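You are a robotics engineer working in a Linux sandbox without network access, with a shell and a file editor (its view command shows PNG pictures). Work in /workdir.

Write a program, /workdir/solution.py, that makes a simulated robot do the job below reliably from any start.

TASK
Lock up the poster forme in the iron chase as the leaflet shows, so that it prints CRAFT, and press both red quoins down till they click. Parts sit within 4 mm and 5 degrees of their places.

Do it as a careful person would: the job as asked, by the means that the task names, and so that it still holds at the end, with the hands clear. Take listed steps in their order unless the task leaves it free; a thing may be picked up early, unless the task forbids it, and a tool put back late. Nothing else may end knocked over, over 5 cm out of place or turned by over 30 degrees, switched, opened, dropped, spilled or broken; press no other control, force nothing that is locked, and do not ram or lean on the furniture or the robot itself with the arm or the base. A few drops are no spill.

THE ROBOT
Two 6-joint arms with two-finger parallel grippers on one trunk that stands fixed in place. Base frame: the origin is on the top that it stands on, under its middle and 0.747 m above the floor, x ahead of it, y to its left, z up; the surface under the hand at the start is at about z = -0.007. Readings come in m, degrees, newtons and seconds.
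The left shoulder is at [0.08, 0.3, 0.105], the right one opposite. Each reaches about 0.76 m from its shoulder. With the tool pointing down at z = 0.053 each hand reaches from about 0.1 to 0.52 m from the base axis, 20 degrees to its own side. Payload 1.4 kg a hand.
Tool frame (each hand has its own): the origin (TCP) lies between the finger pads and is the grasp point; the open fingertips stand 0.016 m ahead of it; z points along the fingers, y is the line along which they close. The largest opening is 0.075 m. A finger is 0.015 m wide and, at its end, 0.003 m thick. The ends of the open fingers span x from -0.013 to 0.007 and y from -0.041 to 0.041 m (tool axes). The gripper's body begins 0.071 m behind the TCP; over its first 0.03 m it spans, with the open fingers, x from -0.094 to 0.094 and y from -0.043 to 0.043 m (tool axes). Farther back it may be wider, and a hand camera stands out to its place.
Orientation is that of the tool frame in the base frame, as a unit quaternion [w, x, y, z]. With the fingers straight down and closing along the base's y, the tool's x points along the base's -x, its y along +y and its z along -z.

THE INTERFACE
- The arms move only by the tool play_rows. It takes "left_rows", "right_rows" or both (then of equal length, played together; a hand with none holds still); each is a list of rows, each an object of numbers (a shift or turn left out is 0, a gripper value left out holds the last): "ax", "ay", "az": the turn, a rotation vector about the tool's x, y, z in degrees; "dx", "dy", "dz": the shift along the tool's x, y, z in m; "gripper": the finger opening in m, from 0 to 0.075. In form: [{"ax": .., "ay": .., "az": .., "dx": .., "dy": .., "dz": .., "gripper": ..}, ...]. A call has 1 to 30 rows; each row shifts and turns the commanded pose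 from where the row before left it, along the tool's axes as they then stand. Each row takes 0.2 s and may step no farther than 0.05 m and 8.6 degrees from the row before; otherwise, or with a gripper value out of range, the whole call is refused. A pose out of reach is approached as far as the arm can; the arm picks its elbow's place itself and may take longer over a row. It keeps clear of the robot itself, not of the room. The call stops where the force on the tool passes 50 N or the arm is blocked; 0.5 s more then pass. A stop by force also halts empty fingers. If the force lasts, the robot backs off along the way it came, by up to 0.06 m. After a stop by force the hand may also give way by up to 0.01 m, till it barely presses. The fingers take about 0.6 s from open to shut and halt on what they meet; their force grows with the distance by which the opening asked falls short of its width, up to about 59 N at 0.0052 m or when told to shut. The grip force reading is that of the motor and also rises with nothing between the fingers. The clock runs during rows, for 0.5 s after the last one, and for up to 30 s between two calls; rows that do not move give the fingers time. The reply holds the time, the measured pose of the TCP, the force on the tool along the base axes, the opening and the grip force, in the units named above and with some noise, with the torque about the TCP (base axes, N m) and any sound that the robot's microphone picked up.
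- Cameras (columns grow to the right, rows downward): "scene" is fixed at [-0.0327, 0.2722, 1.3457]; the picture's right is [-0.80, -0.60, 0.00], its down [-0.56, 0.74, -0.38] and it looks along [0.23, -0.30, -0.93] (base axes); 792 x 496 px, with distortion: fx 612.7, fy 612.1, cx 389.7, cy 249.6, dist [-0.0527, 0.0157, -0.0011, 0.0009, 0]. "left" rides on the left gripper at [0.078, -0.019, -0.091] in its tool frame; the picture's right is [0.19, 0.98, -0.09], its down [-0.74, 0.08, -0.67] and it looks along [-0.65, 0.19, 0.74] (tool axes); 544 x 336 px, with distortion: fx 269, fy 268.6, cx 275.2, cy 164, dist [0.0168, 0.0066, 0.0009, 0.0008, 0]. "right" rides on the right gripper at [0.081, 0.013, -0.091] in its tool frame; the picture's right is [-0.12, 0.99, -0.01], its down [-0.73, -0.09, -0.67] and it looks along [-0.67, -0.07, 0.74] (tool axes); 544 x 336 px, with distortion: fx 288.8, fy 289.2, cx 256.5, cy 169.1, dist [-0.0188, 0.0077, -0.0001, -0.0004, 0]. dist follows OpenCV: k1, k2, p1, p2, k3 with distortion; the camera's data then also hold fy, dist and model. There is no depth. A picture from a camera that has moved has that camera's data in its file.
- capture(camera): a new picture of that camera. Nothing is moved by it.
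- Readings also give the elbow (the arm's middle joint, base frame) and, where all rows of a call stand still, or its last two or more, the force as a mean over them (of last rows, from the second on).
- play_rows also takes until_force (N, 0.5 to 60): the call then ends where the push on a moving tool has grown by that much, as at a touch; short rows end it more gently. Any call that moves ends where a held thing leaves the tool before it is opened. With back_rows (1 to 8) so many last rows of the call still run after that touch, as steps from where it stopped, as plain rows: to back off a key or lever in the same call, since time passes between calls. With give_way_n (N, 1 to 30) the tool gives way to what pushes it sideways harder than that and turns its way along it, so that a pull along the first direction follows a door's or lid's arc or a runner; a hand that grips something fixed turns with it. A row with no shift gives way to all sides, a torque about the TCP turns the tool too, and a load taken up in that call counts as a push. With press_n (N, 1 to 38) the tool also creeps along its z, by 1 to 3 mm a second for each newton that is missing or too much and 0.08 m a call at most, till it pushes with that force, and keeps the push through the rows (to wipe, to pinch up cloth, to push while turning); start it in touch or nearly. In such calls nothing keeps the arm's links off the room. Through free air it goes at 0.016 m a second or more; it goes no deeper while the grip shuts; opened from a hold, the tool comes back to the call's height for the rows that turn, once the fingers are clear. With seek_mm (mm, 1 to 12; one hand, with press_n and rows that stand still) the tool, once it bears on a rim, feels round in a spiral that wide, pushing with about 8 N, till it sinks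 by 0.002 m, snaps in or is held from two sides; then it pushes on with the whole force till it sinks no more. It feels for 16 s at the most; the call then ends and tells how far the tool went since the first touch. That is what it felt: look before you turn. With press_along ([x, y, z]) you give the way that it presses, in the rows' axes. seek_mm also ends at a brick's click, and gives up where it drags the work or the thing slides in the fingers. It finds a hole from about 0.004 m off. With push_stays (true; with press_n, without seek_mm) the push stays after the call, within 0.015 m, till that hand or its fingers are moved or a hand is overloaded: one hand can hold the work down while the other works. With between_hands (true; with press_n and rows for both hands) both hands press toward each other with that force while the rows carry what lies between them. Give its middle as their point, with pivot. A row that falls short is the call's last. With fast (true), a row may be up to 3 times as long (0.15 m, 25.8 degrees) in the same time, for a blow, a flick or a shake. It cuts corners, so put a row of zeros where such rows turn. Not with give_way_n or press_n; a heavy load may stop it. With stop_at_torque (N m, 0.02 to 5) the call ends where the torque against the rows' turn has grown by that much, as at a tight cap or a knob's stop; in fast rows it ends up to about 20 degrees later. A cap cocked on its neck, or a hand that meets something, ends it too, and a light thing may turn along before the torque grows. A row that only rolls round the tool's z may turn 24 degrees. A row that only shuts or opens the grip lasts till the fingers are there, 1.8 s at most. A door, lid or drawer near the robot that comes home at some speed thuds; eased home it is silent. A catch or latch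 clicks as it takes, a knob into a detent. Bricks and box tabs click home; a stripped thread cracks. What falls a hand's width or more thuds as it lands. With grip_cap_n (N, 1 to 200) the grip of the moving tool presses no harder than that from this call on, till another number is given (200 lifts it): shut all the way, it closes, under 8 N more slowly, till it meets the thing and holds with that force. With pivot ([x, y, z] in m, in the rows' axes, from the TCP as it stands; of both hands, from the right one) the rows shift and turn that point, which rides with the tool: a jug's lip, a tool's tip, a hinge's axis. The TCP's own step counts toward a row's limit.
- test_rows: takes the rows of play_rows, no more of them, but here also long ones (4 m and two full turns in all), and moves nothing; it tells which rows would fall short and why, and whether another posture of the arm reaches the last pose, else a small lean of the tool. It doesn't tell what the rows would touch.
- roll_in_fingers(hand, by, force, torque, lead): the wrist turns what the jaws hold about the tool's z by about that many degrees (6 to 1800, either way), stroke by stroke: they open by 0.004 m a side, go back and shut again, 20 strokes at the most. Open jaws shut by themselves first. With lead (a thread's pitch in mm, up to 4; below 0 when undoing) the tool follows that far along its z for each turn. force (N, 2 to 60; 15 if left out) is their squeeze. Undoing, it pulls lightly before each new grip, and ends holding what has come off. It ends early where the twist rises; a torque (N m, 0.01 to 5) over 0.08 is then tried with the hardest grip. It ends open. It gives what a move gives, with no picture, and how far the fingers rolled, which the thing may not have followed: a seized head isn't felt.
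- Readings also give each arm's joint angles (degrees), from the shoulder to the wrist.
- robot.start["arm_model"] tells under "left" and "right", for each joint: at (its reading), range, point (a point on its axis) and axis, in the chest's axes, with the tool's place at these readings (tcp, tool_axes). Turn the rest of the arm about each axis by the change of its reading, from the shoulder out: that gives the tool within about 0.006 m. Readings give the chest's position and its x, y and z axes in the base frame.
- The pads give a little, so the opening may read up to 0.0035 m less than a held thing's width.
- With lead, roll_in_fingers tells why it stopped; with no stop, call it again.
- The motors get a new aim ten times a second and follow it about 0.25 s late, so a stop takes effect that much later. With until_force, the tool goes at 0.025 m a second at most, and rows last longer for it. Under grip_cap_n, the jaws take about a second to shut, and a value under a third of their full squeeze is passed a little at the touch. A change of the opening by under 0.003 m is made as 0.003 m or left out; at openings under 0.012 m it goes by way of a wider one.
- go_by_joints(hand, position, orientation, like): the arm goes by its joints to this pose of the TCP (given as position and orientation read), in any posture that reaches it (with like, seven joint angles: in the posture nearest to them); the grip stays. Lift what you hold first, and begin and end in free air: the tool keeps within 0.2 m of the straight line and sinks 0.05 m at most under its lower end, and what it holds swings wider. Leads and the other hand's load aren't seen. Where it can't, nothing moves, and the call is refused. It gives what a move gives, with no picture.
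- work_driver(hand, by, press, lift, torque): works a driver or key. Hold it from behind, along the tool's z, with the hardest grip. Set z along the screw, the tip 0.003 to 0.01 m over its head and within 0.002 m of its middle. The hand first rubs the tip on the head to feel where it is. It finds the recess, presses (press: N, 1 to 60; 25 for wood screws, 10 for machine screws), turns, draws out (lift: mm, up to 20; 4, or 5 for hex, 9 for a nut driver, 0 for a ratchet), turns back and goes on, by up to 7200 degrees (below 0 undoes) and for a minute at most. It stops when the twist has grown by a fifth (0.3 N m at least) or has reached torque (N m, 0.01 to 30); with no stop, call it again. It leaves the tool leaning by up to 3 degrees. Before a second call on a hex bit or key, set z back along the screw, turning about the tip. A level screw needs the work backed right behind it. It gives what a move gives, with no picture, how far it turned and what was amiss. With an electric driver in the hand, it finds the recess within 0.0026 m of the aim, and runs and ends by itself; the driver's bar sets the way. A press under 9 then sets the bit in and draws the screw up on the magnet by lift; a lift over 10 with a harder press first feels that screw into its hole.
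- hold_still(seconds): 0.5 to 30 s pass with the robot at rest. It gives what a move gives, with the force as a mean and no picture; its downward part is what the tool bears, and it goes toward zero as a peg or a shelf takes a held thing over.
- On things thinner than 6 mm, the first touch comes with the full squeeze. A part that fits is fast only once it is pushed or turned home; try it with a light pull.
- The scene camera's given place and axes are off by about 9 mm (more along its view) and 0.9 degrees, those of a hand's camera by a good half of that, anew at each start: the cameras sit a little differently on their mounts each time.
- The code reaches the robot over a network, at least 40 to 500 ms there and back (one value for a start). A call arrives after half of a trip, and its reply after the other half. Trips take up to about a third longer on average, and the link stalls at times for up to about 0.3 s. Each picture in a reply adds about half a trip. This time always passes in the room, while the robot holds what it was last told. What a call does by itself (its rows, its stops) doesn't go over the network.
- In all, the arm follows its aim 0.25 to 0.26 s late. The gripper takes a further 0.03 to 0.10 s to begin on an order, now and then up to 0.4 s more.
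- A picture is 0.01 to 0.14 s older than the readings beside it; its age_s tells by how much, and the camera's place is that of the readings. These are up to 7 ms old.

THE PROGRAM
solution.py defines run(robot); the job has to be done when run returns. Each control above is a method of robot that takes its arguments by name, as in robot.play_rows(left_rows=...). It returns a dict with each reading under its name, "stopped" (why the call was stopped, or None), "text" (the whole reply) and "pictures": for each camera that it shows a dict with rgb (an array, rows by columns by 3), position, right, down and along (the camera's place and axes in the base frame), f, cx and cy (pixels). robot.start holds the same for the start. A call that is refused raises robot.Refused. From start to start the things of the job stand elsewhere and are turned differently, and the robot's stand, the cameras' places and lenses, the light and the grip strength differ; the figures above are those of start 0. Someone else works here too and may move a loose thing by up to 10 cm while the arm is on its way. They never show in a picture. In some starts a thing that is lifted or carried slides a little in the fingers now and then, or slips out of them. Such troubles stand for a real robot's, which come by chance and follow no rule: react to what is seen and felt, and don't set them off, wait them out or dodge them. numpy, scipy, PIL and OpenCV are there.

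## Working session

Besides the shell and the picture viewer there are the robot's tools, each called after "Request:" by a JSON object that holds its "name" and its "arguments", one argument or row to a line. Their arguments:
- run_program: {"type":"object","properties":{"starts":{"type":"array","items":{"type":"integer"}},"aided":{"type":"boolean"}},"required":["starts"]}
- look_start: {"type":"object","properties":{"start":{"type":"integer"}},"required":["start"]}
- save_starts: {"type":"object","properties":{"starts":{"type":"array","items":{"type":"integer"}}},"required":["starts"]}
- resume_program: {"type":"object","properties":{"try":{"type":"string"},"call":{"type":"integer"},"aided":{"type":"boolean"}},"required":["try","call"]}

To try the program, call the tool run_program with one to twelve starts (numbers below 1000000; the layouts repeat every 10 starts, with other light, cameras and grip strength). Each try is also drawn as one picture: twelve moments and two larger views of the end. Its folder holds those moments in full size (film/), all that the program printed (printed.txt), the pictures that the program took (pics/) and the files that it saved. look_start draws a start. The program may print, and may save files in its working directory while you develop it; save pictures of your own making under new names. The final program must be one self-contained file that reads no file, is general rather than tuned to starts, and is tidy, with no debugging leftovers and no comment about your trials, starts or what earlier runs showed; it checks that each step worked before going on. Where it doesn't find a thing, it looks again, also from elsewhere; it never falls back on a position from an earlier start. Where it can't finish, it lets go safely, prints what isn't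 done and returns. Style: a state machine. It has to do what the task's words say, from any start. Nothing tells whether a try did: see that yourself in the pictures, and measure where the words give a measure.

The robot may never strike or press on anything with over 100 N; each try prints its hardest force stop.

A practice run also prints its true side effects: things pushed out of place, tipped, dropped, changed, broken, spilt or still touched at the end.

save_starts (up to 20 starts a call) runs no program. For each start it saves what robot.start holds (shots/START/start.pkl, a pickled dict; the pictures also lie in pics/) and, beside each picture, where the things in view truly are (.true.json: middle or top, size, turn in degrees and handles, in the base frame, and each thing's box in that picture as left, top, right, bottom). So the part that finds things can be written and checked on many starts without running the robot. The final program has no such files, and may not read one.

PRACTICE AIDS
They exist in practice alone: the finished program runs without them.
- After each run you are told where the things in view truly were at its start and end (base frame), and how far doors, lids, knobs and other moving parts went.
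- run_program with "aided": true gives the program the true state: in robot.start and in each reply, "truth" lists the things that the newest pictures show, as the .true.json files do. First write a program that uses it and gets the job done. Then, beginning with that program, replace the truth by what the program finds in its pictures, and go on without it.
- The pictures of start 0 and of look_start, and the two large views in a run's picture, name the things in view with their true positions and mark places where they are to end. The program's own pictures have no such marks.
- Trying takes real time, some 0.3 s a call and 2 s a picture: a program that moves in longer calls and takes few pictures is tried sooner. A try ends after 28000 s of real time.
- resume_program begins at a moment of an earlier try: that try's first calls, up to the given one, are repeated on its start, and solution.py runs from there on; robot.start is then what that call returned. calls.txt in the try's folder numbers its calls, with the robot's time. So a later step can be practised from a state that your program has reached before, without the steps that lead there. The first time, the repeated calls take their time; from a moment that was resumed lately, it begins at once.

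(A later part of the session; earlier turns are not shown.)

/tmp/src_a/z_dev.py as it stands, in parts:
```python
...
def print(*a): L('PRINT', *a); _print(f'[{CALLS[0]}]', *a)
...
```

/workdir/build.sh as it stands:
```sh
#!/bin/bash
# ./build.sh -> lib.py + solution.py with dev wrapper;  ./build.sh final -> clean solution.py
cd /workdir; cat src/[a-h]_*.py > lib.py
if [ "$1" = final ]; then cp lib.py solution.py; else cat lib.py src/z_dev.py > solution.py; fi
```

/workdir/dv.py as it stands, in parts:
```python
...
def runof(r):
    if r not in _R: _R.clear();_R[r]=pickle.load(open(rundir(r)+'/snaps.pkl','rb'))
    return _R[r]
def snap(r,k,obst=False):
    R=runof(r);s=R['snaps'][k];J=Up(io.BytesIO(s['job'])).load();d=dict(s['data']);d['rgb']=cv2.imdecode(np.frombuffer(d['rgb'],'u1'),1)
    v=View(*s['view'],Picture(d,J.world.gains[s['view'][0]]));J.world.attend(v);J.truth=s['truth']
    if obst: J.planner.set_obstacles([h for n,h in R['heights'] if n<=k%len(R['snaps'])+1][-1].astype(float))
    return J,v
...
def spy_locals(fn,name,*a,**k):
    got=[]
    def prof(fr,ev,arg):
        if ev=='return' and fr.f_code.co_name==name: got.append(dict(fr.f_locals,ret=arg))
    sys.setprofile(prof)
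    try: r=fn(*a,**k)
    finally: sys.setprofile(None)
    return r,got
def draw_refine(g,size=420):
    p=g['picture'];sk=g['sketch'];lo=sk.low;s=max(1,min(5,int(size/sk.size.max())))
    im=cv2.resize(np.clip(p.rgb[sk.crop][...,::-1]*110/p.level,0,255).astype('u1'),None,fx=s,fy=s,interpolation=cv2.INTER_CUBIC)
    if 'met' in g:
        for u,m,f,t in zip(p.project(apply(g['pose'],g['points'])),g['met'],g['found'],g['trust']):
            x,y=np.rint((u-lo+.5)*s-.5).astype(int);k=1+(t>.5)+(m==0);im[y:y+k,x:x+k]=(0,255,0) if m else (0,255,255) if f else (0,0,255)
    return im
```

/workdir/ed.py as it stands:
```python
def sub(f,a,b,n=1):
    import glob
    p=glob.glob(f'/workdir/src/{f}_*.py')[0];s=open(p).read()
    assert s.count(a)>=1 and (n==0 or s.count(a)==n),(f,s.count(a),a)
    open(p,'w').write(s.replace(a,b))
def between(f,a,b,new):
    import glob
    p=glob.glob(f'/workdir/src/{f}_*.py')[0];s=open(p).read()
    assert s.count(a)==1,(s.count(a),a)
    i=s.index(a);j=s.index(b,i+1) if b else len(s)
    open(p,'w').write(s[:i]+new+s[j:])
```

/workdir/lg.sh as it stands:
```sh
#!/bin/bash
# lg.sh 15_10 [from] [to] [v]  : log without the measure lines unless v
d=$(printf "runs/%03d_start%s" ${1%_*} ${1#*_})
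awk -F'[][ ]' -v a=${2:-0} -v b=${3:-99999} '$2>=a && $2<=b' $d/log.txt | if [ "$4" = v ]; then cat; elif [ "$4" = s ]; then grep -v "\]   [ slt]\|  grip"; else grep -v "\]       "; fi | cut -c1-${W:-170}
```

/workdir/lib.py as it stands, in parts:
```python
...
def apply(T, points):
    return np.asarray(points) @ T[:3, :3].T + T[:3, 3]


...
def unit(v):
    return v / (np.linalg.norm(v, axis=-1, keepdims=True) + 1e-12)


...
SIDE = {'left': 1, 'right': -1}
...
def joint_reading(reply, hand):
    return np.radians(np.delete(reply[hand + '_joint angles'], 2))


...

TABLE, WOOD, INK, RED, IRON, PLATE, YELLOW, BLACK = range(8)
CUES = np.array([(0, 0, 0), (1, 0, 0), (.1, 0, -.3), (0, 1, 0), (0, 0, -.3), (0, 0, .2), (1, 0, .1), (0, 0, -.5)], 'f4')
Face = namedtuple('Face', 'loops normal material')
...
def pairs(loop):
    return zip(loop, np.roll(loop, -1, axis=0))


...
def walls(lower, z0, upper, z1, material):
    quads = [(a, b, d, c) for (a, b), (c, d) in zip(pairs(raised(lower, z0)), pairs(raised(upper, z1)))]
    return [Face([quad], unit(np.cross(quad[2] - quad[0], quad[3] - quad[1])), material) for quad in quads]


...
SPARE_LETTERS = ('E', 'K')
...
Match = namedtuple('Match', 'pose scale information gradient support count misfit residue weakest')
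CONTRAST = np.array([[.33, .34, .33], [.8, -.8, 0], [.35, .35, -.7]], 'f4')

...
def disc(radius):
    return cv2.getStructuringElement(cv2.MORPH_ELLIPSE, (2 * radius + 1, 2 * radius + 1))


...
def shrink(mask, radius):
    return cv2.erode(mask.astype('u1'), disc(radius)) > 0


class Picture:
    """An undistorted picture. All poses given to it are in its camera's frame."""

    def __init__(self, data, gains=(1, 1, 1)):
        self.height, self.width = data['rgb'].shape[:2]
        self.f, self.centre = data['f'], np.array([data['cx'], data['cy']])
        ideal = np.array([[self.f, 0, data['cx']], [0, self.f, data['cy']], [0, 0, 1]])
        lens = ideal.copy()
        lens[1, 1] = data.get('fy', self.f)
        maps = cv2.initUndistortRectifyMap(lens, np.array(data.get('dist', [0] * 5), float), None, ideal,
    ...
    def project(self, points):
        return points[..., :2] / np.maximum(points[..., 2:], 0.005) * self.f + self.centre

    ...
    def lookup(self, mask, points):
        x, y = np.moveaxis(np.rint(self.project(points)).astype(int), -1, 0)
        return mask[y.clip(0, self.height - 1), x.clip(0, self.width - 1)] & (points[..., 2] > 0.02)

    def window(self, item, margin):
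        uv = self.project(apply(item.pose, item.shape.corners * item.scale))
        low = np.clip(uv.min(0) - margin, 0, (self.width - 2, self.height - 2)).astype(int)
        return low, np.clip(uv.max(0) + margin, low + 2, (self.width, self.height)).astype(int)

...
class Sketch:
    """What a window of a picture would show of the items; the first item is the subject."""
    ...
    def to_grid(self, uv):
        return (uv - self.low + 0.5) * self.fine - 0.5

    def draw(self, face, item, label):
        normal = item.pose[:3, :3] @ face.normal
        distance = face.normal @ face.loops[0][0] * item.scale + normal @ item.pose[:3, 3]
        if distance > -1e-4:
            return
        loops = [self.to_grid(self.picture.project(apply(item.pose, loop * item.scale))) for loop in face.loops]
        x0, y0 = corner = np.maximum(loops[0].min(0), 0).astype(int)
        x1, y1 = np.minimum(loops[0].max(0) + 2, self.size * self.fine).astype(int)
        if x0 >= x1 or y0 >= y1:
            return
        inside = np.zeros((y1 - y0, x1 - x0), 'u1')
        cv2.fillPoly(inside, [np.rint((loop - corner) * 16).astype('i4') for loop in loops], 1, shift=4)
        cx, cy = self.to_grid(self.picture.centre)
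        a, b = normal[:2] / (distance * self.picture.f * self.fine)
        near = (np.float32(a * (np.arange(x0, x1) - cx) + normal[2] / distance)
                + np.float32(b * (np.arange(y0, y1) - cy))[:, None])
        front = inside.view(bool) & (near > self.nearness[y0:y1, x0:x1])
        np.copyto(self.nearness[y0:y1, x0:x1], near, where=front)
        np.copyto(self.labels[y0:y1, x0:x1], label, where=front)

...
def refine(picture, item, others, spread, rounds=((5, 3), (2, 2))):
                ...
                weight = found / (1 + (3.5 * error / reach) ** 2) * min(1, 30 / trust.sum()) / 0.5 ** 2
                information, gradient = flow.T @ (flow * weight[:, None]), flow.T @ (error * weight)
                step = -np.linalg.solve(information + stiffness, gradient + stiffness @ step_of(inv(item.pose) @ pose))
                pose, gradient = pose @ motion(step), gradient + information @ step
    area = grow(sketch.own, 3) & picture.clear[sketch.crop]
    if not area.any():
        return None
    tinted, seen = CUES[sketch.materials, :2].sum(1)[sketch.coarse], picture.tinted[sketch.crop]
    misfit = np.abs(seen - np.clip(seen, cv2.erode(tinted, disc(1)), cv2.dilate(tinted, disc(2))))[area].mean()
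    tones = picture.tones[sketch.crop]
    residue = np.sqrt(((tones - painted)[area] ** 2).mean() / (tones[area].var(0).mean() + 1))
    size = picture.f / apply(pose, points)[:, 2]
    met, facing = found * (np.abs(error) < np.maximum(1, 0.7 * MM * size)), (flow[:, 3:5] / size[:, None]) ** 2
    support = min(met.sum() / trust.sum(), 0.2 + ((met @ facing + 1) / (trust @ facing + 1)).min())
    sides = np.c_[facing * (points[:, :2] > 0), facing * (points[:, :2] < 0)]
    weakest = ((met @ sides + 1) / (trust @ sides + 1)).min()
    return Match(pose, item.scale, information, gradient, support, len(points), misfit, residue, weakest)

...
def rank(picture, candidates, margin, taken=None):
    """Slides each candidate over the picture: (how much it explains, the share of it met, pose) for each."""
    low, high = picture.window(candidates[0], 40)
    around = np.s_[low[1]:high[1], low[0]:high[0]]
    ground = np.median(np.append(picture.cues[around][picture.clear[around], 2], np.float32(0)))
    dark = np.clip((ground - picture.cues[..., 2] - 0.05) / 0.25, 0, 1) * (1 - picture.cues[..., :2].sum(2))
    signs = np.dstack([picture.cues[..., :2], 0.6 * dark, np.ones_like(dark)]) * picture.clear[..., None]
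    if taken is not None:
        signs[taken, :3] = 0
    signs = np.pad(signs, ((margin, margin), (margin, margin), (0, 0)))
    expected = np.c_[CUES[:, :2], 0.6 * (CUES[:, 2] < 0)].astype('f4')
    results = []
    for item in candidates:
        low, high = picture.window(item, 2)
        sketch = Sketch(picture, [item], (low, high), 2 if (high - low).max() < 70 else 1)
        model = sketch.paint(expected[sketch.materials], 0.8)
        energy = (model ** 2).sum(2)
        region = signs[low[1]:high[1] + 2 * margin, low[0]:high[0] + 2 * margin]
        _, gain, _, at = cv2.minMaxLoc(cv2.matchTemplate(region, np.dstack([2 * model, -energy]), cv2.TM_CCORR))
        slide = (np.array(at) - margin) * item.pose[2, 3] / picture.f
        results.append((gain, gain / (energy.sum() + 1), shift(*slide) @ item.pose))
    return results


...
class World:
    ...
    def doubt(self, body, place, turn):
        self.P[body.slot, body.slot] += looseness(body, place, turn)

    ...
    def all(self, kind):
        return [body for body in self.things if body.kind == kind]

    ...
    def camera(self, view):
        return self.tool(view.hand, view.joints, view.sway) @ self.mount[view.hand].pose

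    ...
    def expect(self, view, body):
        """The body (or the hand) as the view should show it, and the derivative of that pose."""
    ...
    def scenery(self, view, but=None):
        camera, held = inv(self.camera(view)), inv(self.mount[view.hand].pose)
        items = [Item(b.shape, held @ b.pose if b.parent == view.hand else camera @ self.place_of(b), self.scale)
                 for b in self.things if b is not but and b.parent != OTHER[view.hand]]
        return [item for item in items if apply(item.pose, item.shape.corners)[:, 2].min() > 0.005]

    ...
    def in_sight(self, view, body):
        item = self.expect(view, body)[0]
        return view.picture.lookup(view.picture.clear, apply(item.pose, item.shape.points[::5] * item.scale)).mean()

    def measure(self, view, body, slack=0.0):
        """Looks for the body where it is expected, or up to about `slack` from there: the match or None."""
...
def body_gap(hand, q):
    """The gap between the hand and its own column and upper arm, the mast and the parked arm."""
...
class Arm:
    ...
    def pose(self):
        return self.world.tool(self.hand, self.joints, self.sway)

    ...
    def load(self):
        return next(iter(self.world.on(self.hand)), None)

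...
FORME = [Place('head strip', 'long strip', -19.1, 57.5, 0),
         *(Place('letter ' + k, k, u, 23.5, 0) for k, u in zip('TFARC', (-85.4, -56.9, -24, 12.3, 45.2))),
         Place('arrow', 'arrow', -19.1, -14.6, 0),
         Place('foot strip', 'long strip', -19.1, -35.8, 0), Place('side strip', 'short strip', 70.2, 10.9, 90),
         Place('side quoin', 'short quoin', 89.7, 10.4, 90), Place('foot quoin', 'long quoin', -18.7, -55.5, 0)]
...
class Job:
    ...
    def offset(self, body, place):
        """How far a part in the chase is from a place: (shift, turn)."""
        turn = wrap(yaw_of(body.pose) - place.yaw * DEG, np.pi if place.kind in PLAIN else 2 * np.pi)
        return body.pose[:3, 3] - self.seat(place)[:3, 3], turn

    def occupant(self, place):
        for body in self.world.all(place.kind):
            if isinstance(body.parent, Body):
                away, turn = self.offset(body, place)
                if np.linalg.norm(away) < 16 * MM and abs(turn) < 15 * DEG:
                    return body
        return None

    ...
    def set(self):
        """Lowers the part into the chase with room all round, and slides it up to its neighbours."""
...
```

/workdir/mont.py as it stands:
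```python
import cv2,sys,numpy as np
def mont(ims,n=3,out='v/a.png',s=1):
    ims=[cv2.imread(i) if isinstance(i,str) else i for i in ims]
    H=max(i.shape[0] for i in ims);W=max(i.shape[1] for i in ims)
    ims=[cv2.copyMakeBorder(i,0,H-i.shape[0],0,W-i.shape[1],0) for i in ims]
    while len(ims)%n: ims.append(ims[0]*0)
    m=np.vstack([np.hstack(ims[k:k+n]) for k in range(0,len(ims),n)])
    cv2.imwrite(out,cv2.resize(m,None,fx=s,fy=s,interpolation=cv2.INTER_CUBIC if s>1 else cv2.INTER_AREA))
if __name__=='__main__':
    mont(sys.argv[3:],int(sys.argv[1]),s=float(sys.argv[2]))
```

```bash
cd /workdir && export OMP_NUM_THREADS=1 OPENBLAS_NUM_THREADS=1 && python3 - <<'E'
from ed import *
sub('c','''class Picture:
''','''def in_front(loop):
    """The part of a polygon that lies before the camera."""
    if loop[:, 2].min() > NEAREST:
        return loop
    points = []
    for a, b in pairs(loop):
        points += [a] * bool(a[2] > NEAREST)
        if (a[2] > NEAREST) != (b[2] > NEAREST):
            points.append(a + (b - a) * (NEAREST - a[2]) / (b[2] - a[2]))
    return np.reshape(points, (-1, 3))


class Picture:
''')
sub('c',"CONTRAST = ","NEAREST = 0.02\nCONTRAST = ")
sub('c',"(points[..., 2] > 0.02)","(points[..., 2] > NEAREST)")
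sub('c','''        uv = self.project(apply(item.pose, item.shape.corners * item.scale))
''','''        points = apply(item.pose, item.shape.corners * item.scale)
        if points[:, 2].min() < NEAREST:
            points = apply(item.pose, item.shape.points * item.scale)
            points = points[points[:, 2] >= min(NEAREST, points[:, 2].max())]
        uv = self.project(points)
''')
sub('c','''        loops = [self.to_grid(self.picture.project(apply(item.pose, loop * item.scale))) for loop in face.loops]
''','''        loops = [in_front(apply(item.pose, loop * item.scale)) for loop in face.loops]
        loops = [self.to_grid(self.picture.project(loop)) for loop in loops if len(loop)]
        if not loops:
            return
''')
sub('d',"[:, 2].min() > 0.005]","[:, 2].max() > NEAREST]")
E
./build.sh; cat t9.py t10.py; python3 t10.py 17_11 17_13 | tail -70
```

```text
from dv import *
ims=[]
for r,k,kind in eval(sys.argv[1]):
    J,v=snap(r,k);W=J.world;b=max(W.all(kind),key=lambda b:W.in_sight(v,b))
    if b.parent is None: W.doubt(b,.0015,.0015/b.shape.size.max())
    elif b.parent not in SIDE: W.measure(v,b.parent,.012)
    m,got=spy_locals(W.measure,'refine',v,b,.012)
    print(k,kind,m is not None,[np.array(g['ret'][4:],float) for g in got if g['ret']])
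    ims.append(draw_refine(got[-1],int(sys.argv[2]) if len(sys.argv)>2 else 520))
mont(ims,4)
# replay the measures of recorded looks: list the weak ones
from dv import *
for r in sys.argv[1:]:
    S=[];t=time.time();bad=[]
    for k in range(30,len(runof(r)['snaps'])):
        J,v=snap(r,k);W=J.world
        if not J.arm: continue
        subj=J.part if J.part in W.things and J.part.parent is None else J.chase
        W.doubt(subj,.0015,.0015/subj.shape.size.max())
        for b in [x for x in (J.arm.load,subj) if x]+(W.on(J.chase) if subj is J.chase else []):
            s=W.in_sight(v,b)
            if s<.35: continue
            m,got=spy_locals(W.measure,'refine',v,b,.012 if b in(subj,J.arm.load) else .006)
            if m: S.append(m[4:])
            if not m or m.support<.75: g=got[-1]['ret'];bad.append(f"{k} {b.kind}{'' if m else ' NONE'} s{s:.1f} "+(f'{g.support:.2f}/{g.misfit:.2f}' if g else '-'))
    S=np.array(S,float);print(r,len(S),f'{time.time()-t:.0f}s','sup',np.percentile(S[:,0],[2,10,50]),'mis',np.percentile(S[:,2],[50,90,98]),'res',np.percentile(S[:,3],[50,90,98]),bad)
17_11 349 22s sup [0.804 0.869 0.958] mis [0.035 0.069 0.151] res [0.234 0.331 0.379] ['31 long strip NONE s0.7 0.52/0.00', '40 long strip NONE s0.9 0.91/0.27', '41 long strip NONE s0.8 0.91/0.27', '48 T NONE s1.0 0.65/0.08', '49 T NONE s0.9 -', '75 A NONE s1.0 -', '76 R NONE s0.9 -', '83 T NONE s0.4 0.71/0.06', '87 F s1.0 0.73/0.05', '96 long strip NONE s0.7 0.30/0.03', '98 long strip NONE s1.0 0.46/0.03']
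17_13 540 31s sup [0.791 0.864 0.961] mis [0.045 0.093 0.156] res [0.229 0.353 0.478] ['44 long strip NONE s0.9 0.98/0.25', '92 long strip NONE s0.5 0.88/0.26', '93 long strip NONE s0.5 0.87/0.26', '94 long strip NONE s0.5 1.00/0.27', '96 long strip NONE s1.0 0.39/0.07', '100 long strip NONE s0.7 1.00/0.27', '101 long strip NONE s0.6 1.00/0.27', '103 long strip NONE s0.5 0.86/0.34', '104 long strip NONE s0.5 1.00/0.33', '114 long strip s0.7 0.71/0.09', '121 long strip s0.8 0.73/0.02', '122 long strip s0.8 0.72/0.02', '123 short strip s0.7 0.72/0.02', '123 long strip NONE s0.8 0.60/0.02', '124 long strip s0.8 0.66/0.02']
```

```bash
cd /workdir && export OMP_NUM_THREADS=1 OPENBLAS_NUM_THREADS=1 && cat > t9.py <<'E'
from dv import *
ims=[]
for r,k,kind in eval(sys.argv[1]):
    J,v=snap(r,k);W=J.world
    pl=[p for p in FORME if p.name==kind]
    b=J.occupant(pl[0]) if pl else max(W.all(kind),key=lambda b:W.in_sight(v,b))
    if b.parent is None: W.doubt(b,.0015,.0015/b.shape.size.max())
    elif b.parent not in SIDE: W.measure(v,b.parent,.012)
    m,got=spy_locals(W.measure,'refine',v,b,.006 if pl else .012)
    print(k,kind,m is not None,[np.array(g['ret'][4:],float) for g in got if g['ret']],J.offset(b,pl[0]) if pl else '')
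    ims.append(draw_refine(got[-1],int(sys.argv[2]) if len(sys.argv)>2 else 520))
mont(ims,int(sys.argv[3]) if len(sys.argv)>3 else 4)
E
./lg.sh 17_11 462 467 | grep look; python3 t9.py "[('17_13',92,'foot strip'),('17_13',94,'foot strip'),('17_13',96,'foot strip'),('17_13',104,'foot strip'),('17_11',98,'head strip'),('17_11',104,'side strip'),('17_11',48,'letter T'),('17_11',40,'head strip')]" 600
```

```text
[462 817s]   look #103 right (282.9 -242.9 25.8) <13.0 -11.0 138.3 33.9 92.8 12.5>
[466 824s]   look #104 right (287.3 -239.2 69.6) <13.6 -13.2 129.3 45.0 92.8 13.0>
92 foot strip False [array([  0.869, 160.   ,   0.255,   0.141,   0.79 ]), array([  0.879, 157.   ,   0.256,   0.117,   0.805])] (array([ 0.003, -0.012, -0.   ]), np.float64(-0.008801634778059508))
94 foot strip False [array([  0.526, 117.   ,   0.269,   0.338,   0.455]), array([  1.   , 159.   ,   0.272,   0.161,   1.   ])] (array([ 0.003,  0.   , -0.   ]), np.float64(-0.008791461849087412))
96 foot strip False [array([  0.436, 203.   ,   0.069,   0.451,   0.297]), array([  0.431, 205.   ,   0.072,   0.456,   0.288])] (array([ 0.002,  0.   , -0.   ]), np.float64(-0.0005871839421836))
104 foot strip False [array([ 0.808, 93.   ,  0.326,  0.359,  0.608]), array([ 0.562, 45.   ,  0.322,  0.357,  0.362])] (array([-0.   ,  0.005, -0.   ]), np.float64(-0.005225170473865504))
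98 head strip True [array([ 0.846, 72.   ,  0.006,  0.293,  0.841])] (array([ 0.,  0., -0.]), np.float64(0.0031994736045182215))
104 side strip True [array([  0.864, 170.   ,   0.017,   0.343,   0.744])] (array([ 0.007,  0.006, -0.   ]), np.float64(-0.0033789002484692077))
48 letter T True [array([ 0.781, 23.   ,  0.1  ,  0.359,  0.781])] (array([0., 0., 0.]), np.float64(-0.0016512884018133889))
40 head strip False [array([  0.904, 208.   ,   0.266,   0.204,   0.839]), array([  0.893, 207.   ,   0.267,   0.206,   0.836])] (array([-0.001,  0.   ,  0.   ]), np.float64(0.000334617578242824))
```

View /workdir/v/a.png

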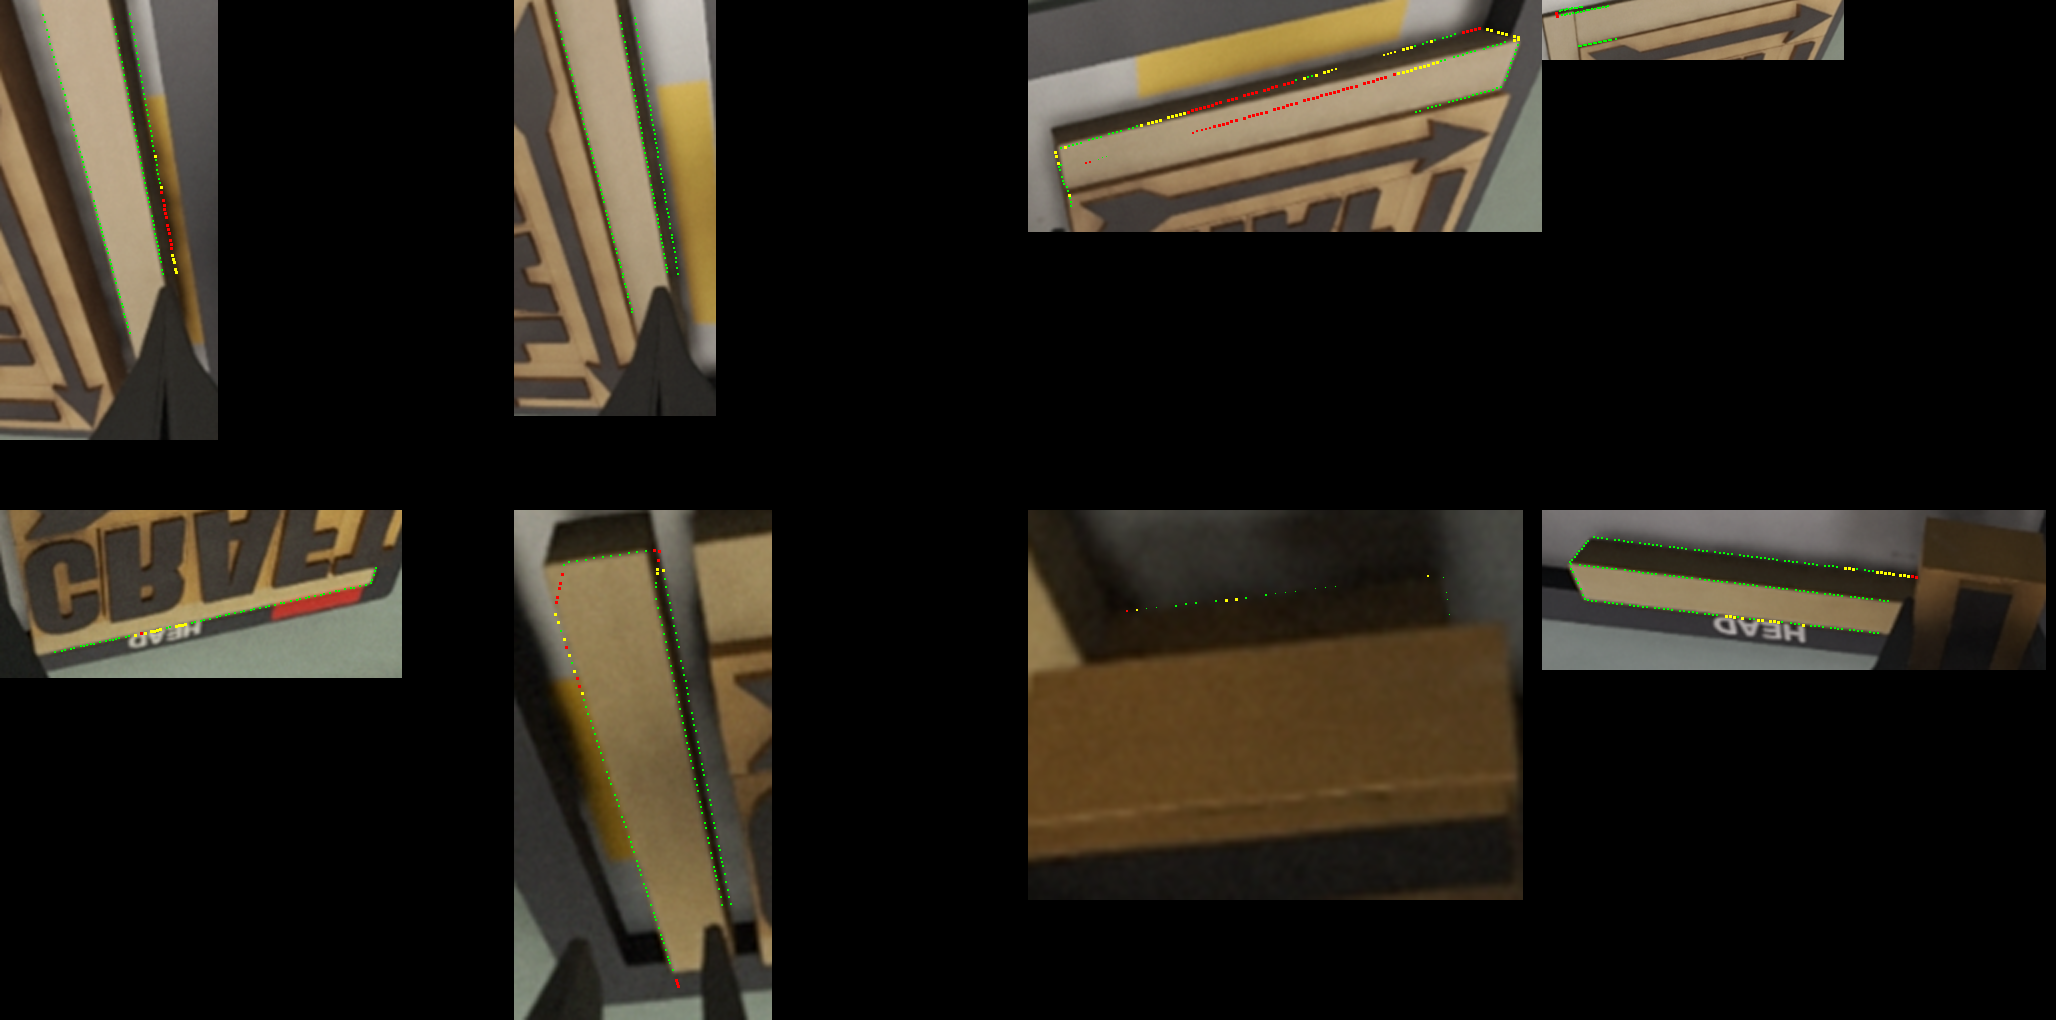

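```bash
cd /workdir && export OMP_NUM_THREADS=1 OPENBLAS_NUM_THREADS=1 && cat > t12.py <<'E'
from dv import *
from collections import defaultdict
for r in sys.argv[1:]:
    S=defaultdict(list)
    for k in range(31,len(runof(r)['snaps']),2):
        J,v=snap(r,k);W=J.world
        if not J.arm: continue
        subj=J.part if J.part in W.things and J.part.parent is None else J.chase
        if not W.measure(v,subj,.012): continue
        for b in W.things:
            if b.kind in SPARE_LETTERS or b.kind=='chase' or W.in_sight(v,b)<.5 or W.expect(v,b)[0].pose[2,3]>.25: continue
            it=W.expect(v,b)[0];sk=Sketch(v.picture,[it]+W.scenery(v,b),fine=1)
            for t in set(it.shape.tint):
                f=it.shape.faces[it.shape.tint.index(t)]
                m=shrink(sk.coarse==1+t,2)&v.picture.clear[sk.crop]
                if m.sum()>20: S[(b.kind.split()[-1] if len(b.kind)>1 else 'L',f.material,abs(f.normal[2])>.9)].append(np.median(v.picture.cues[sk.crop][m],0))
    print(r)
    for key in sorted(S):
        a=np.array(S[key]);print('  ',key,len(a),*np.round(np.percentile(a,[15,50,85],axis=0).T,2))
E
python3 t12.py 17_10 17_11 17_12 17_13 | sed 's/np.//g'; cat t11.py
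```

```text
17_10
   ('L', 1, False_) 43 [0.98 1.   1.  ] [0. 0. 0.] [-0.76 -0.6  -0.32]
   ('L', 1, True_) 75 [1. 1. 1.] [0. 0. 0.] [-0.09  0.14  0.28]
   ('L', 2, True_) 86 [0. 0. 0.] [0. 0. 0.] [-0.49 -0.35 -0.12]
   ('arrow', 1, False_) 9 [1. 1. 1.] [0. 0. 0.] [-0.53 -0.47 -0.27]
   ('arrow', 1, True_) 13 [1. 1. 1.] [0. 0. 0.] [0.07 0.16 0.32]
   ('arrow', 2, True_) 13 [0. 0. 0.] [0. 0. 0.] [-0.38 -0.33 -0.04]
   ('quoin', 3, False_) 20 [0. 0. 0.] [1. 1. 1.] [-0.62 -0.57 -0.51]
   ('quoin', 3, True_) 12 [0. 0. 0.] [1. 1. 1.] [-0.2  -0.18 -0.1 ]
   ('strip', 1, False_) 22 [0.13 0.75 1.  ] [0. 0. 0.] [-0.8  -0.63 -0.49]
   ('strip', 1, True_) 33 [1. 1. 1.] [0. 0. 0.] [0.14 0.24 0.32]
17_11
   ('L', 1, False_) 64 [0.97 1.   1.  ] [0. 0. 0.] [-0.82 -0.59 -0.45]
   ('L', 1, True_) 70 [1. 1. 1.] [0. 0. 0.] [-0.19 -0.03  0.08]
   ('L', 2, True_) 94 [0. 0. 0.] [0. 0. 0.] [-0.6  -0.5  -0.32]
   ('arrow', 1, False_) 12 [1. 1. 1.] [0. 0. 0.] [-0.75 -0.56 -0.28]
   ('arrow', 1, True_) 11 [1. 1. 1.] [0. 0. 0.] [0.07 0.18 0.22]
   ('arrow', 2, True_) 11 [0. 0. 0.] [0. 0. 0.] [-0.31 -0.17 -0.11]
   ('quoin', 3, False_) 8 [0. 0. 0.] [0.05 1.   1.  ] [-0.78 -0.74 -0.65]
   ('quoin', 3, True_) 6 [0. 0. 0.] [0.75 1.   1.  ] [-0.85 -0.26 -0.18]
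   ('strip', 1, False_) 35 [0.2 1.  1. ] [0. 0. 0.] [-0.81 -0.62 -0.43]
   ('strip', 1, True_) 42 [1. 1. 1.] [0. 0. 0.] [0.09 0.14 0.28]
17_12
   ('L', 1, False_) 64 [1. 1. 1.] [0. 0. 0.] [-0.72 -0.54 -0.37]
   ('L', 1, True_) 120 [1. 1. 1.] [0. 0. 0.] [-0.17 -0.1  -0.  ]
   ('L', 2, True_) 136 [0. 0. 0.] [0. 0. 0.] [-0.55 -0.51 -0.41]
   ('arrow', 1, False_) 3 [1. 1. 1.] [0. 0. 0.] [-0.47 -0.31 -0.28]
   ('arrow', 1, True_) 18 [1. 1. 1.] [0. 0. 0.] [-0.07 -0.    0.07]
   ('arrow', 2, True_) 18 [0. 0. 0.] [0. 0. 0.] [-0.49 -0.43 -0.36]
   ('quoin', 3, False_) 44 [0. 0. 0.] [1. 1. 1.] [-0.82 -0.72 -0.59]
   ('quoin', 3, True_) 37 [0. 0. 0.] [1. 1. 1.] [-0.25 -0.22 -0.17]
   ('strip', 1, False_) 39 [0.71 1.   1.  ] [0. 0. 0.] [-0.69 -0.58 -0.34]
   ('strip', 1, True_) 61 [1. 1. 1.] [0. 0. 0.] [0.04 0.13 0.2 ]
17_13
   ('L', 1, False_) 64 [0.66 0.95 1.  ] [0. 0. 0.] [-0.69 -0.51 -0.32]
   ('L', 1, True_) 126 [1. 1. 1.] [0. 0. 0.] [-0.08  0.1   0.26]
   ('L', 2, True_) 145 [0. 0. 0.] [0. 0. 0.] [-0.48 -0.38 -0.16]
   ('arrow', 1, False_) 16 [0.94 1.   1.  ] [0. 0. 0.] [-0.58 -0.46 -0.17]
   ('arrow', 1, True_) 22 [1. 1. 1.] [0. 0. 0.] [0.05 0.17 0.33]
   ('arrow', 2, True_) 22 [0. 0. 0.] [0. 0. 0.] [-0.41 -0.33 -0.08]
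   ('quoin', 3, False_) 32 [0. 0. 0.] [1. 1. 1.] [-0.77 -0.66 -0.48]
   ('quoin', 3, True_) 27 [0. 0. 0.] [1. 1. 1.] [-0.15 -0.12 -0.1 ]
   ('strip', 1, False_) 35 [0.  0.6 1. ] [0. 0. 0.] [-0.65 -0.33  0.1 ]
   ('strip', 1, True_) 63 [0.86 1.   1.  ] [0. 0. 0.] [0.1 0.2 0.3]
# survey replay from snaps (RUN_START) or old logs (START); -v lists identify calls
from dv import *
import t2,lib
def load(r):
    if '_' not in r: return t2.load(f'runs/007_start{r}/log.pkl')
    R=runof(r);W=snap(r,0)[0].world;V=[snap(r,k)[1] for k in range(30)]
    W.fit_hand(V[:4]);W.fit_hand(V[4:8])
    for v in V: v.picture.balance(W.gains[v.hand])
    return [(0,0,{'truth':s['truth'] or []}) for s in R['snaps'][:30]],W,V[8:]
if __name__=='__main__':
  old=lib.identify;ims=[]
  def ident(W,v,b):
    r,got=spy_locals(old,'refine',W,v,b)
    K={id(s):k for k,s in SHAPES.items()}
    print([i for i,x in enumerate(views) if x is v],(b.spot[:2]*1000).round(),f'{b.length*1000:.0f}x{b.width*1000:.0f}',b.whole,r and r[0],[f"{K[id(g['item'].shape)]} {g['ret'].support:.2f}/{g['ret'].misfit:.2f}/{g['ret'].residue:.2f}" for g in got if g['ret'] and len(g['rounds'])==1])
    if r: ims.append(draw_refine([g for g in got if g['ret'] is r[1]][0],260))
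    return r
  if '-v' in sys.argv: lib.identify=ident
  for r in sys.argv[1:]:
    if r=='-v': continue
    t0=time.time();log,W,views=load(r);ok=map_table(W,views);print(r,ok,round(time.time()-t0),end=' ');t2.compare(W,log);sys.stdout.flush()
  if ims: mont(ims,6)
```

```bash
cd /workdir && export OMP_NUM_THREADS=1 OPENBLAS_NUM_THREADS=1 && python3 - <<'E'
from ed import *
between('b','TABLE, WOOD, INK','Face = ','''TABLE, WOOD, WOOD_SIDE, INK, RED, RED_SIDE, IRON, PLATE, YELLOW, BLACK = range(10)
SHADED = {WOOD: WOOD_SIDE, RED: RED_SIDE}
CUES = np.array([(0, 0, 0), (1, 0, .1), (.9, 0, -.5), (.1, 0, -.35), (0, 1, -.1), (0, 1, -.6),
                 (0, 0, -.3), (0, 0, .2), (1, 0, .1), (0, 0, -.5)], 'f4')
''')
sub('b','''    return [Face([quad], unit(np.cross(quad[2] - quad[0], quad[3] - quad[1])), material) for quad in quads]''',
'''    return [Face([q], unit(np.cross(q[2] - q[0], q[3] - q[1])), SHADED.get(material, material)) for q in quads]''')
sub('c','''    misfit = np.abs(seen - np.clip(seen, cv2.erode(tinted, disc(1)), cv2.dilate(tinted, disc(2))))[area].mean()
''','''    least = tinted - 0.5 * np.isin(sketch.materials, list(SHADED.values()))[sketch.coarse]
    misfit = np.abs(seen - np.clip(seen, cv2.erode(least, disc(1)), cv2.dilate(tinted, disc(2))))[area].mean()
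''')
sub('c',"0.6 * (CUES[:, 2] < 0)]","0.6 * (CUES.sum(1) < 0)]")
E
./build.sh; (python3 t10.py 17_11 17_13 17_12 > o1.txt &  python3 t11.py 17_10 17_11 17_12 17_13 24 5 26 27 28 29 > o2.txt; wait); cat o1.txt o2.txt
```

```text
17_11 355 22s sup [0.783 0.866 0.958] mis [0.039 0.065 0.087] res [0.234 0.329 0.374] ['48 T s1.0 0.68/0.07', '49 T NONE s0.9 -', '67 R s0.7 0.73/0.08', '75 A NONE s1.0 -', '76 R NONE s0.9 -', '83 T NONE s0.4 0.73/0.03', '87 F s1.0 0.73/0.06', '111 short quoin s0.7 0.69/0.01']
17_13 545 31s sup [0.82  0.874 0.962] mis [0.044 0.075 0.165] res [0.224 0.339 0.43 ] ['100 long strip NONE s0.7 1.00/0.25', '103 long strip NONE s0.5 1.00/0.32', '104 long strip NONE s0.5 1.00/0.31', '114 long strip s0.7 0.71/0.08', '118 long strip NONE s0.8 0.51/0.02', '120 long strip NONE s0.8 0.51/0.02']
17_12 522 29s sup [0.8   0.876 0.974] mis [0.032 0.059 0.068] res [0.256 0.349 0.429] ['68 F s0.4 0.68/0.06', '69 F s0.5 0.72/0.07', '70 R s0.7 0.72/0.07', '70 F s0.4 0.70/0.07', '120 chase s0.6 0.75/0.00']
17_10 True 34 s 0.954 sim scale 1.0094 rot 0.3 res 0.7 true s 0.965 missing [] []
17_11 True 34 s 0.971 sim scale 0.9974 rot -0.4 res 0.7 true s 0.970 missing [] []
17_12 True 35 s 0.960 sim scale 1.0076 rot -1.7 res 0.7 true s 0.970 missing ['E'] []
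17_13 True 36 s 0.947 sim scale 1.0028 rot -1.0 res 1.0 true s 0.953 missing ['E'] []
24 True 26 s 0.938 sim scale 1.0071 rot -1.7 res 0.8 true s 0.946 missing ['K'] []
5 True 24 s 1.039 sim scale 1.0051 rot -2.5 res 0.7 true s 1.047 missing [] []
26 True 25 s 0.970 sim scale 1.0080 rot -2.7 res 0.7 true s 0.980 missing [] []
27 True 28 s 0.953 sim scale 1.0032 rot 0.9 res 0.6 true s 0.958 missing ['C', 'K'] []
28 True 28 s 0.997 sim scale 1.0067 rot -0.4 res 0.7 true s 1.005 missing ['K'] []
29 True 31 s 0.919 sim scale 1.0047 rot 0.9 res 0.7 true s 0.928 missing [] []
```

```bash
cd /workdir && ls runs; for d in runs/004_start*; do echo $d; ls $d; head -c 600 $d/printed.txt; done; python3 - <<'E'
import pickle,glob
for f in sorted(glob.glob('runs/0*/log.pkl')):
    try: log=pickle.load(open(f,'rb'))
    except Exception as e: print(f,e);continue
    last={}
    def walk(o,d=0):
        if isinstance(o,dict):
            if 'truth' in o and o['truth']: yield o
            elif d<2:
                for v in o.values(): yield from walk(v,d+1)
        elif isinstance(o,(list,tuple)) and d<3:
            for v in o: yield from walk(v,d+1)
    for r in walk(log):
        names=[t['name'] for t in r['truth']]
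        for t in r['truth']:
            if names.count(t['name'])>1 or 'centre' not in t or 'long furn' in t['name']: continue
            p=last.get(t['name']);last[t['name']]=t
            if p and max(abs(a-b) for a,b in zip(p['centre'],t['centre']))>.015: print(f,r.get('time'),t['name'],p['centre'],p['yaw'],t['centre'],t['yaw'],r.get('left_position'),r.get('right_position'))
E
```

```text
002_start1
003_start0
004_start0
004_start3
005_start0
005_start4
006_start0
006_start4
007_start2
007_start20
007_start21
007_start23
007_start24
007_start26
007_start27
007_start28
007_start29
007_start5
008_start15
009_start28
010_start28
011_start0
012_start1
012_start8
013_start10
013_start13
014_start10
015_start10
015_start13
016_start10
016_start13
017_start10
017_start11
017_start12
017_start13
runs/004_start0
calls.txt
film
film.png
fit.pkl
log.pkl
pics
printed.txt
solution.py
runs/004_start3
calls.txt
film
film.png
fit.pkl
log.pkl
pics
printed.txt
solution.py
runs/004_start3/log.pkl 11.0 iron chase [0.292, 0.066, -0.001] -81.0 [0.348, 0.077, -0.001] -81.0 [0.3974, 0.2943, 0.1223] [0.3299, 0.0095, 0.1167]
runs/006_start4/log.pkl 7.5 iron chase [0.332, 0.137, 0.001] -78.0 [0.364, 0.115, 0.001] -79.0 [0.3297, 0.0237, 0.0675] [0.3959, -0.2951, 0.1258]
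runs/008_start15/log.pkl 39.0 wooden r letter [0.296, 0.237, 0.005] -166.0 [0.264, 0.289, 0.005] -166.0 [0.297, 0.2381, 0.0535] [0.3015, -0.2981, 0.1193]
runs/008_start15/log.pkl 49.4 wooden r letter [0.264, 0.289, 0.005] -166.0 [0.216, 0.256, 0.005] -117.0 [0.296, 0.238, 0.049] [0.3015, -0.2981, 0.1193]
runs/008_start15/log.pkl 91.2 wooden k letter [0.468, 0.099, 0.005] -144.0 [0.47, 0.079, 0.005] -159.0 [0.467, 0.0997, 0.0432] [0.3015, -0.2981, 0.1192]
runs/008_start15/log.pkl 105.0 poster forme leaflet [0.575, -0.304, 0.126] -97.0 [0.473, -0.677, 0.126] -40.0 [0.3036, 0.3007, 0.1184] [0.3447, -0.3639, 0.0815]
```

```bash
cd /workdir && export OMP_NUM_THREADS=1 OPENBLAS_NUM_THREADS=1 && python3 - <<'E'
from dv import *
R=runof('17_11')
for c,n,k,r in R['rec']:
    if 477<=c<=492:
        print(c,n,r.get('right_position'),r.get('right_joint angles'),{a:b for a,b in r.items() if 'reach' in a}, round(float(body_gap('right',joint_reading(r,'right')))*1000,1) if 'right_joint angles' in r else '')
print([ (n,list(r)) for c,n,k,r in R['rec'] if n=='capture'][0]); print([r['text'] for c,n,k,r in R['rec'] if c==485][0][:900])
R=runof('17_12')
print([(c,r['heard'],k.get('press_n')) for c,n,k,r in R['rec'] if 'heard' in r])
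E
grep -A22 "^\[485" runs/017_start11/log.txt | grep -v "\]       " | cut -c1-150 | tail -20
```

```text
477 test_rows None None {'every row is in reach': ''} 
478 test_rows None None {'every row is in reach': ''} 
479 test_rows None None {'every row is in reach': ''} 
480 play_rows [0.0315, 0.1015, 0.0691] [83.7, 41.0, 0.0, 65.3, 79.3, 76.5, 51.8] {} 11.9
481 capture None None {} 
482 play_rows [0.0321, 0.103, 0.0447] [83.7, 42.1, 0.0, 69.1, 74.5, 76.5, 51.6] {} 5.8
483 play_rows [0.0317, 0.1031, 0.0411] [83.7, 42.6, 0.0, 69.1, 74.2, 76.5, 51.3] {} 4.4
484 capture None None {} 
485 play_rows [0.0311, 0.1029, 0.0374] [83.8, 42.7, 0.0, 69.7, 73.6, 76.5, 51.4] {'right hand out of reach, approached as far as the arm can': "row 4 (row 4: the arm would meet the robot's body; short by 0.005 m and 0.0 degrees)"} 3.3
486 go_by_joints [0.0315, 0.1029, 0.0374] [83.7, 42.7, 0.0, 69.7, 73.6, 76.5, 51.4] {} 4.0
487 play_rows [0.0326, 0.1051, 0.0359] [83.6, 42.7, 0.0, 69.9, 72.7, 76.5, 51.4] {} 4.2
488 go_by_joints [0.0326, 0.1048, 0.0361] [83.6, 42.7, 0.0, 69.9, 72.8, 76.6, 51.4] {} 4.3
489 play_rows [0.0329, 0.1058, 0.0345] [83.6, 42.7, 0.0, 70.2, 72.2, 76.6, 51.5] {} 4.0
490 play_rows [0.0329, 0.1058, 0.0344] [83.6, 42.7, 0.0, 70.2, 72.2, 76.6, 51.5] {} 4.0
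491 go_by_joints [0.0328, 0.106, 0.0349] [83.6, 42.7, 0.0, 70.2, 72.2, 76.6, 51.5] {} 4.0
492 play_rows [0.0335, 0.1065, 0.0335] [83.5, 42.7, 0.0, 70.4, 71.9, 76.5, 51.5] {} 4.6
('capture', ['stopped', 'text', 'taken'])
time: 851.7
left_position: [0.2225, 0.3934, 0.2705]
left_orientation: [0.344, -0.248, 0.901, 0.091]
left_wrist_force: [0.4, -0.4, 0.3]
left_ft_torque: [0.01, -0.02, -0.02]
left_opening: 0.0
left_grasp_force: 46.0
left_joint angles: [-30.0, -35.8, 0.0, 100.1, 74.0, 90.2, 0.8]
left_elbow: [-0.057, 0.2332, 0.3191]
right_position: [0.0311, 0.1029, 0.0374]
right_orientation: [-0.128, -0.271, 0.954, -0.004]
right_wrist_force: [0.2, 0.0, 0.5]
right_ft_torque: [-0.02, 0.02, 0.03]
right_opening: 0.0722
right_grasp_force: 0.0
right_joint angles: [83.8, 42.7, 0.0, 69.7, 73.6, 76.5, 51.4]
right_elbow: [0.0821, -0.1019, 0.2988]
right hand out of reach, approached as far as the arm can: row 4 (row 4: the arm would meet the robot's body; short by 0.005 m and 0.0 degrees)
right joints allow a turn about the tool's z of: [60.0, -50.0]
chest position: [-0.0, 0.0, 0.105]
chest axes: [[1.0, 0.0, 0.0], [0.0,
[(546, 'snap', 26)]
[485 852s]   ! play_rows None {'right hand out of reach, approached as far as the arm can': "row 4 (row 4: the arm would meet the robot's body; short 
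[495 871s] PRINT PICK: the right hand is held up
[495 871s] RECOVER side quoin cpu 64
[496 873s]   slide n=1 miss 0.7/inf (-0.5 0.1 -0.4) z (85.1) F [0.2, 0.4, -0.4]
[497 873s]   ! test_rows None {'right hand would fall short': "row 3 (row 3: the arm would meet the robot's body; short by 0.017 m and 0.0 degrees; no
[498 873s]   ! test_rows None {'right hand would fall short': "row 10 (row 10: the arm would meet the robot's body; short by 0.016 m and 0.0 degrees; 
[499 873s]   ! test_rows None {'right hand would fall short': "row 17 (row 17: the arm would meet the robot's body; short by 0.015 m and 0.0 degrees; 
[500 873s]   ! test_rows None {'right hand would fall short': "row 7, 8 (row 7: the arm would meet the robot's body; short by 0.01 m and 0.0 degrees; 
[501 873s]   ! test_rows None {'right hand would fall short': "row 12, 13 (row 12: the arm would meet the robot's body; short by 0.01 m and 0.0 degree
[502 873s]   ! test_rows None {'right hand would fall short': "row 10, 11 (row 10: the arm would meet the robot's body; short by 0.009 m and 0.0 degre
[503 873s]   ! test_rows None {'right hand would fall short': "row 3 (row 3: the arm would meet the robot's body; short by 0.017 m and 0.0 degrees; no
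[504 873s]   ! test_rows None {'right hand would fall short': "row 10 (row 10: the arm would meet the robot's body; short by 0.016 m and 0.0 degrees; 
[505 873s]   ! test_rows None {'right hand would fall short': "row 17 (row 17: the arm would meet the robot's body; short by 0.015 m and 0.0 degrees; 
[506 873s]   ! test_rows None {'right hand would fall short': "row 7, 8 (row 7: the arm would meet the robot's body; short by 0.01 m and 0.0 degrees; 
[507 873s]   ! test_rows None {'right hand would fall short': "row 12, 13 (row 12: the arm would meet the robot's body; short by 0.01 m and 0.0 degree
[508 873s]   ! test_rows None {'right hand would fall short': "row 10, 11 (row 10: the arm would meet the robot's body; short by 0.009 m and 0.0 degre
[510 873s] PICK side quoin cpu 65
[510 873s]   grasp right w 53.7 cost 5.2 tilt 16 at (37.1 90.0 -0.1) 
[512 882s]   travel right (32.3 86.9 73.1) err (-1.2 -0.1 -1.0)
[513 882s]   look #109 right (31.0 86.8 72.4) <95.7 23.3 87.9 57.2 103.8 63.8>
```

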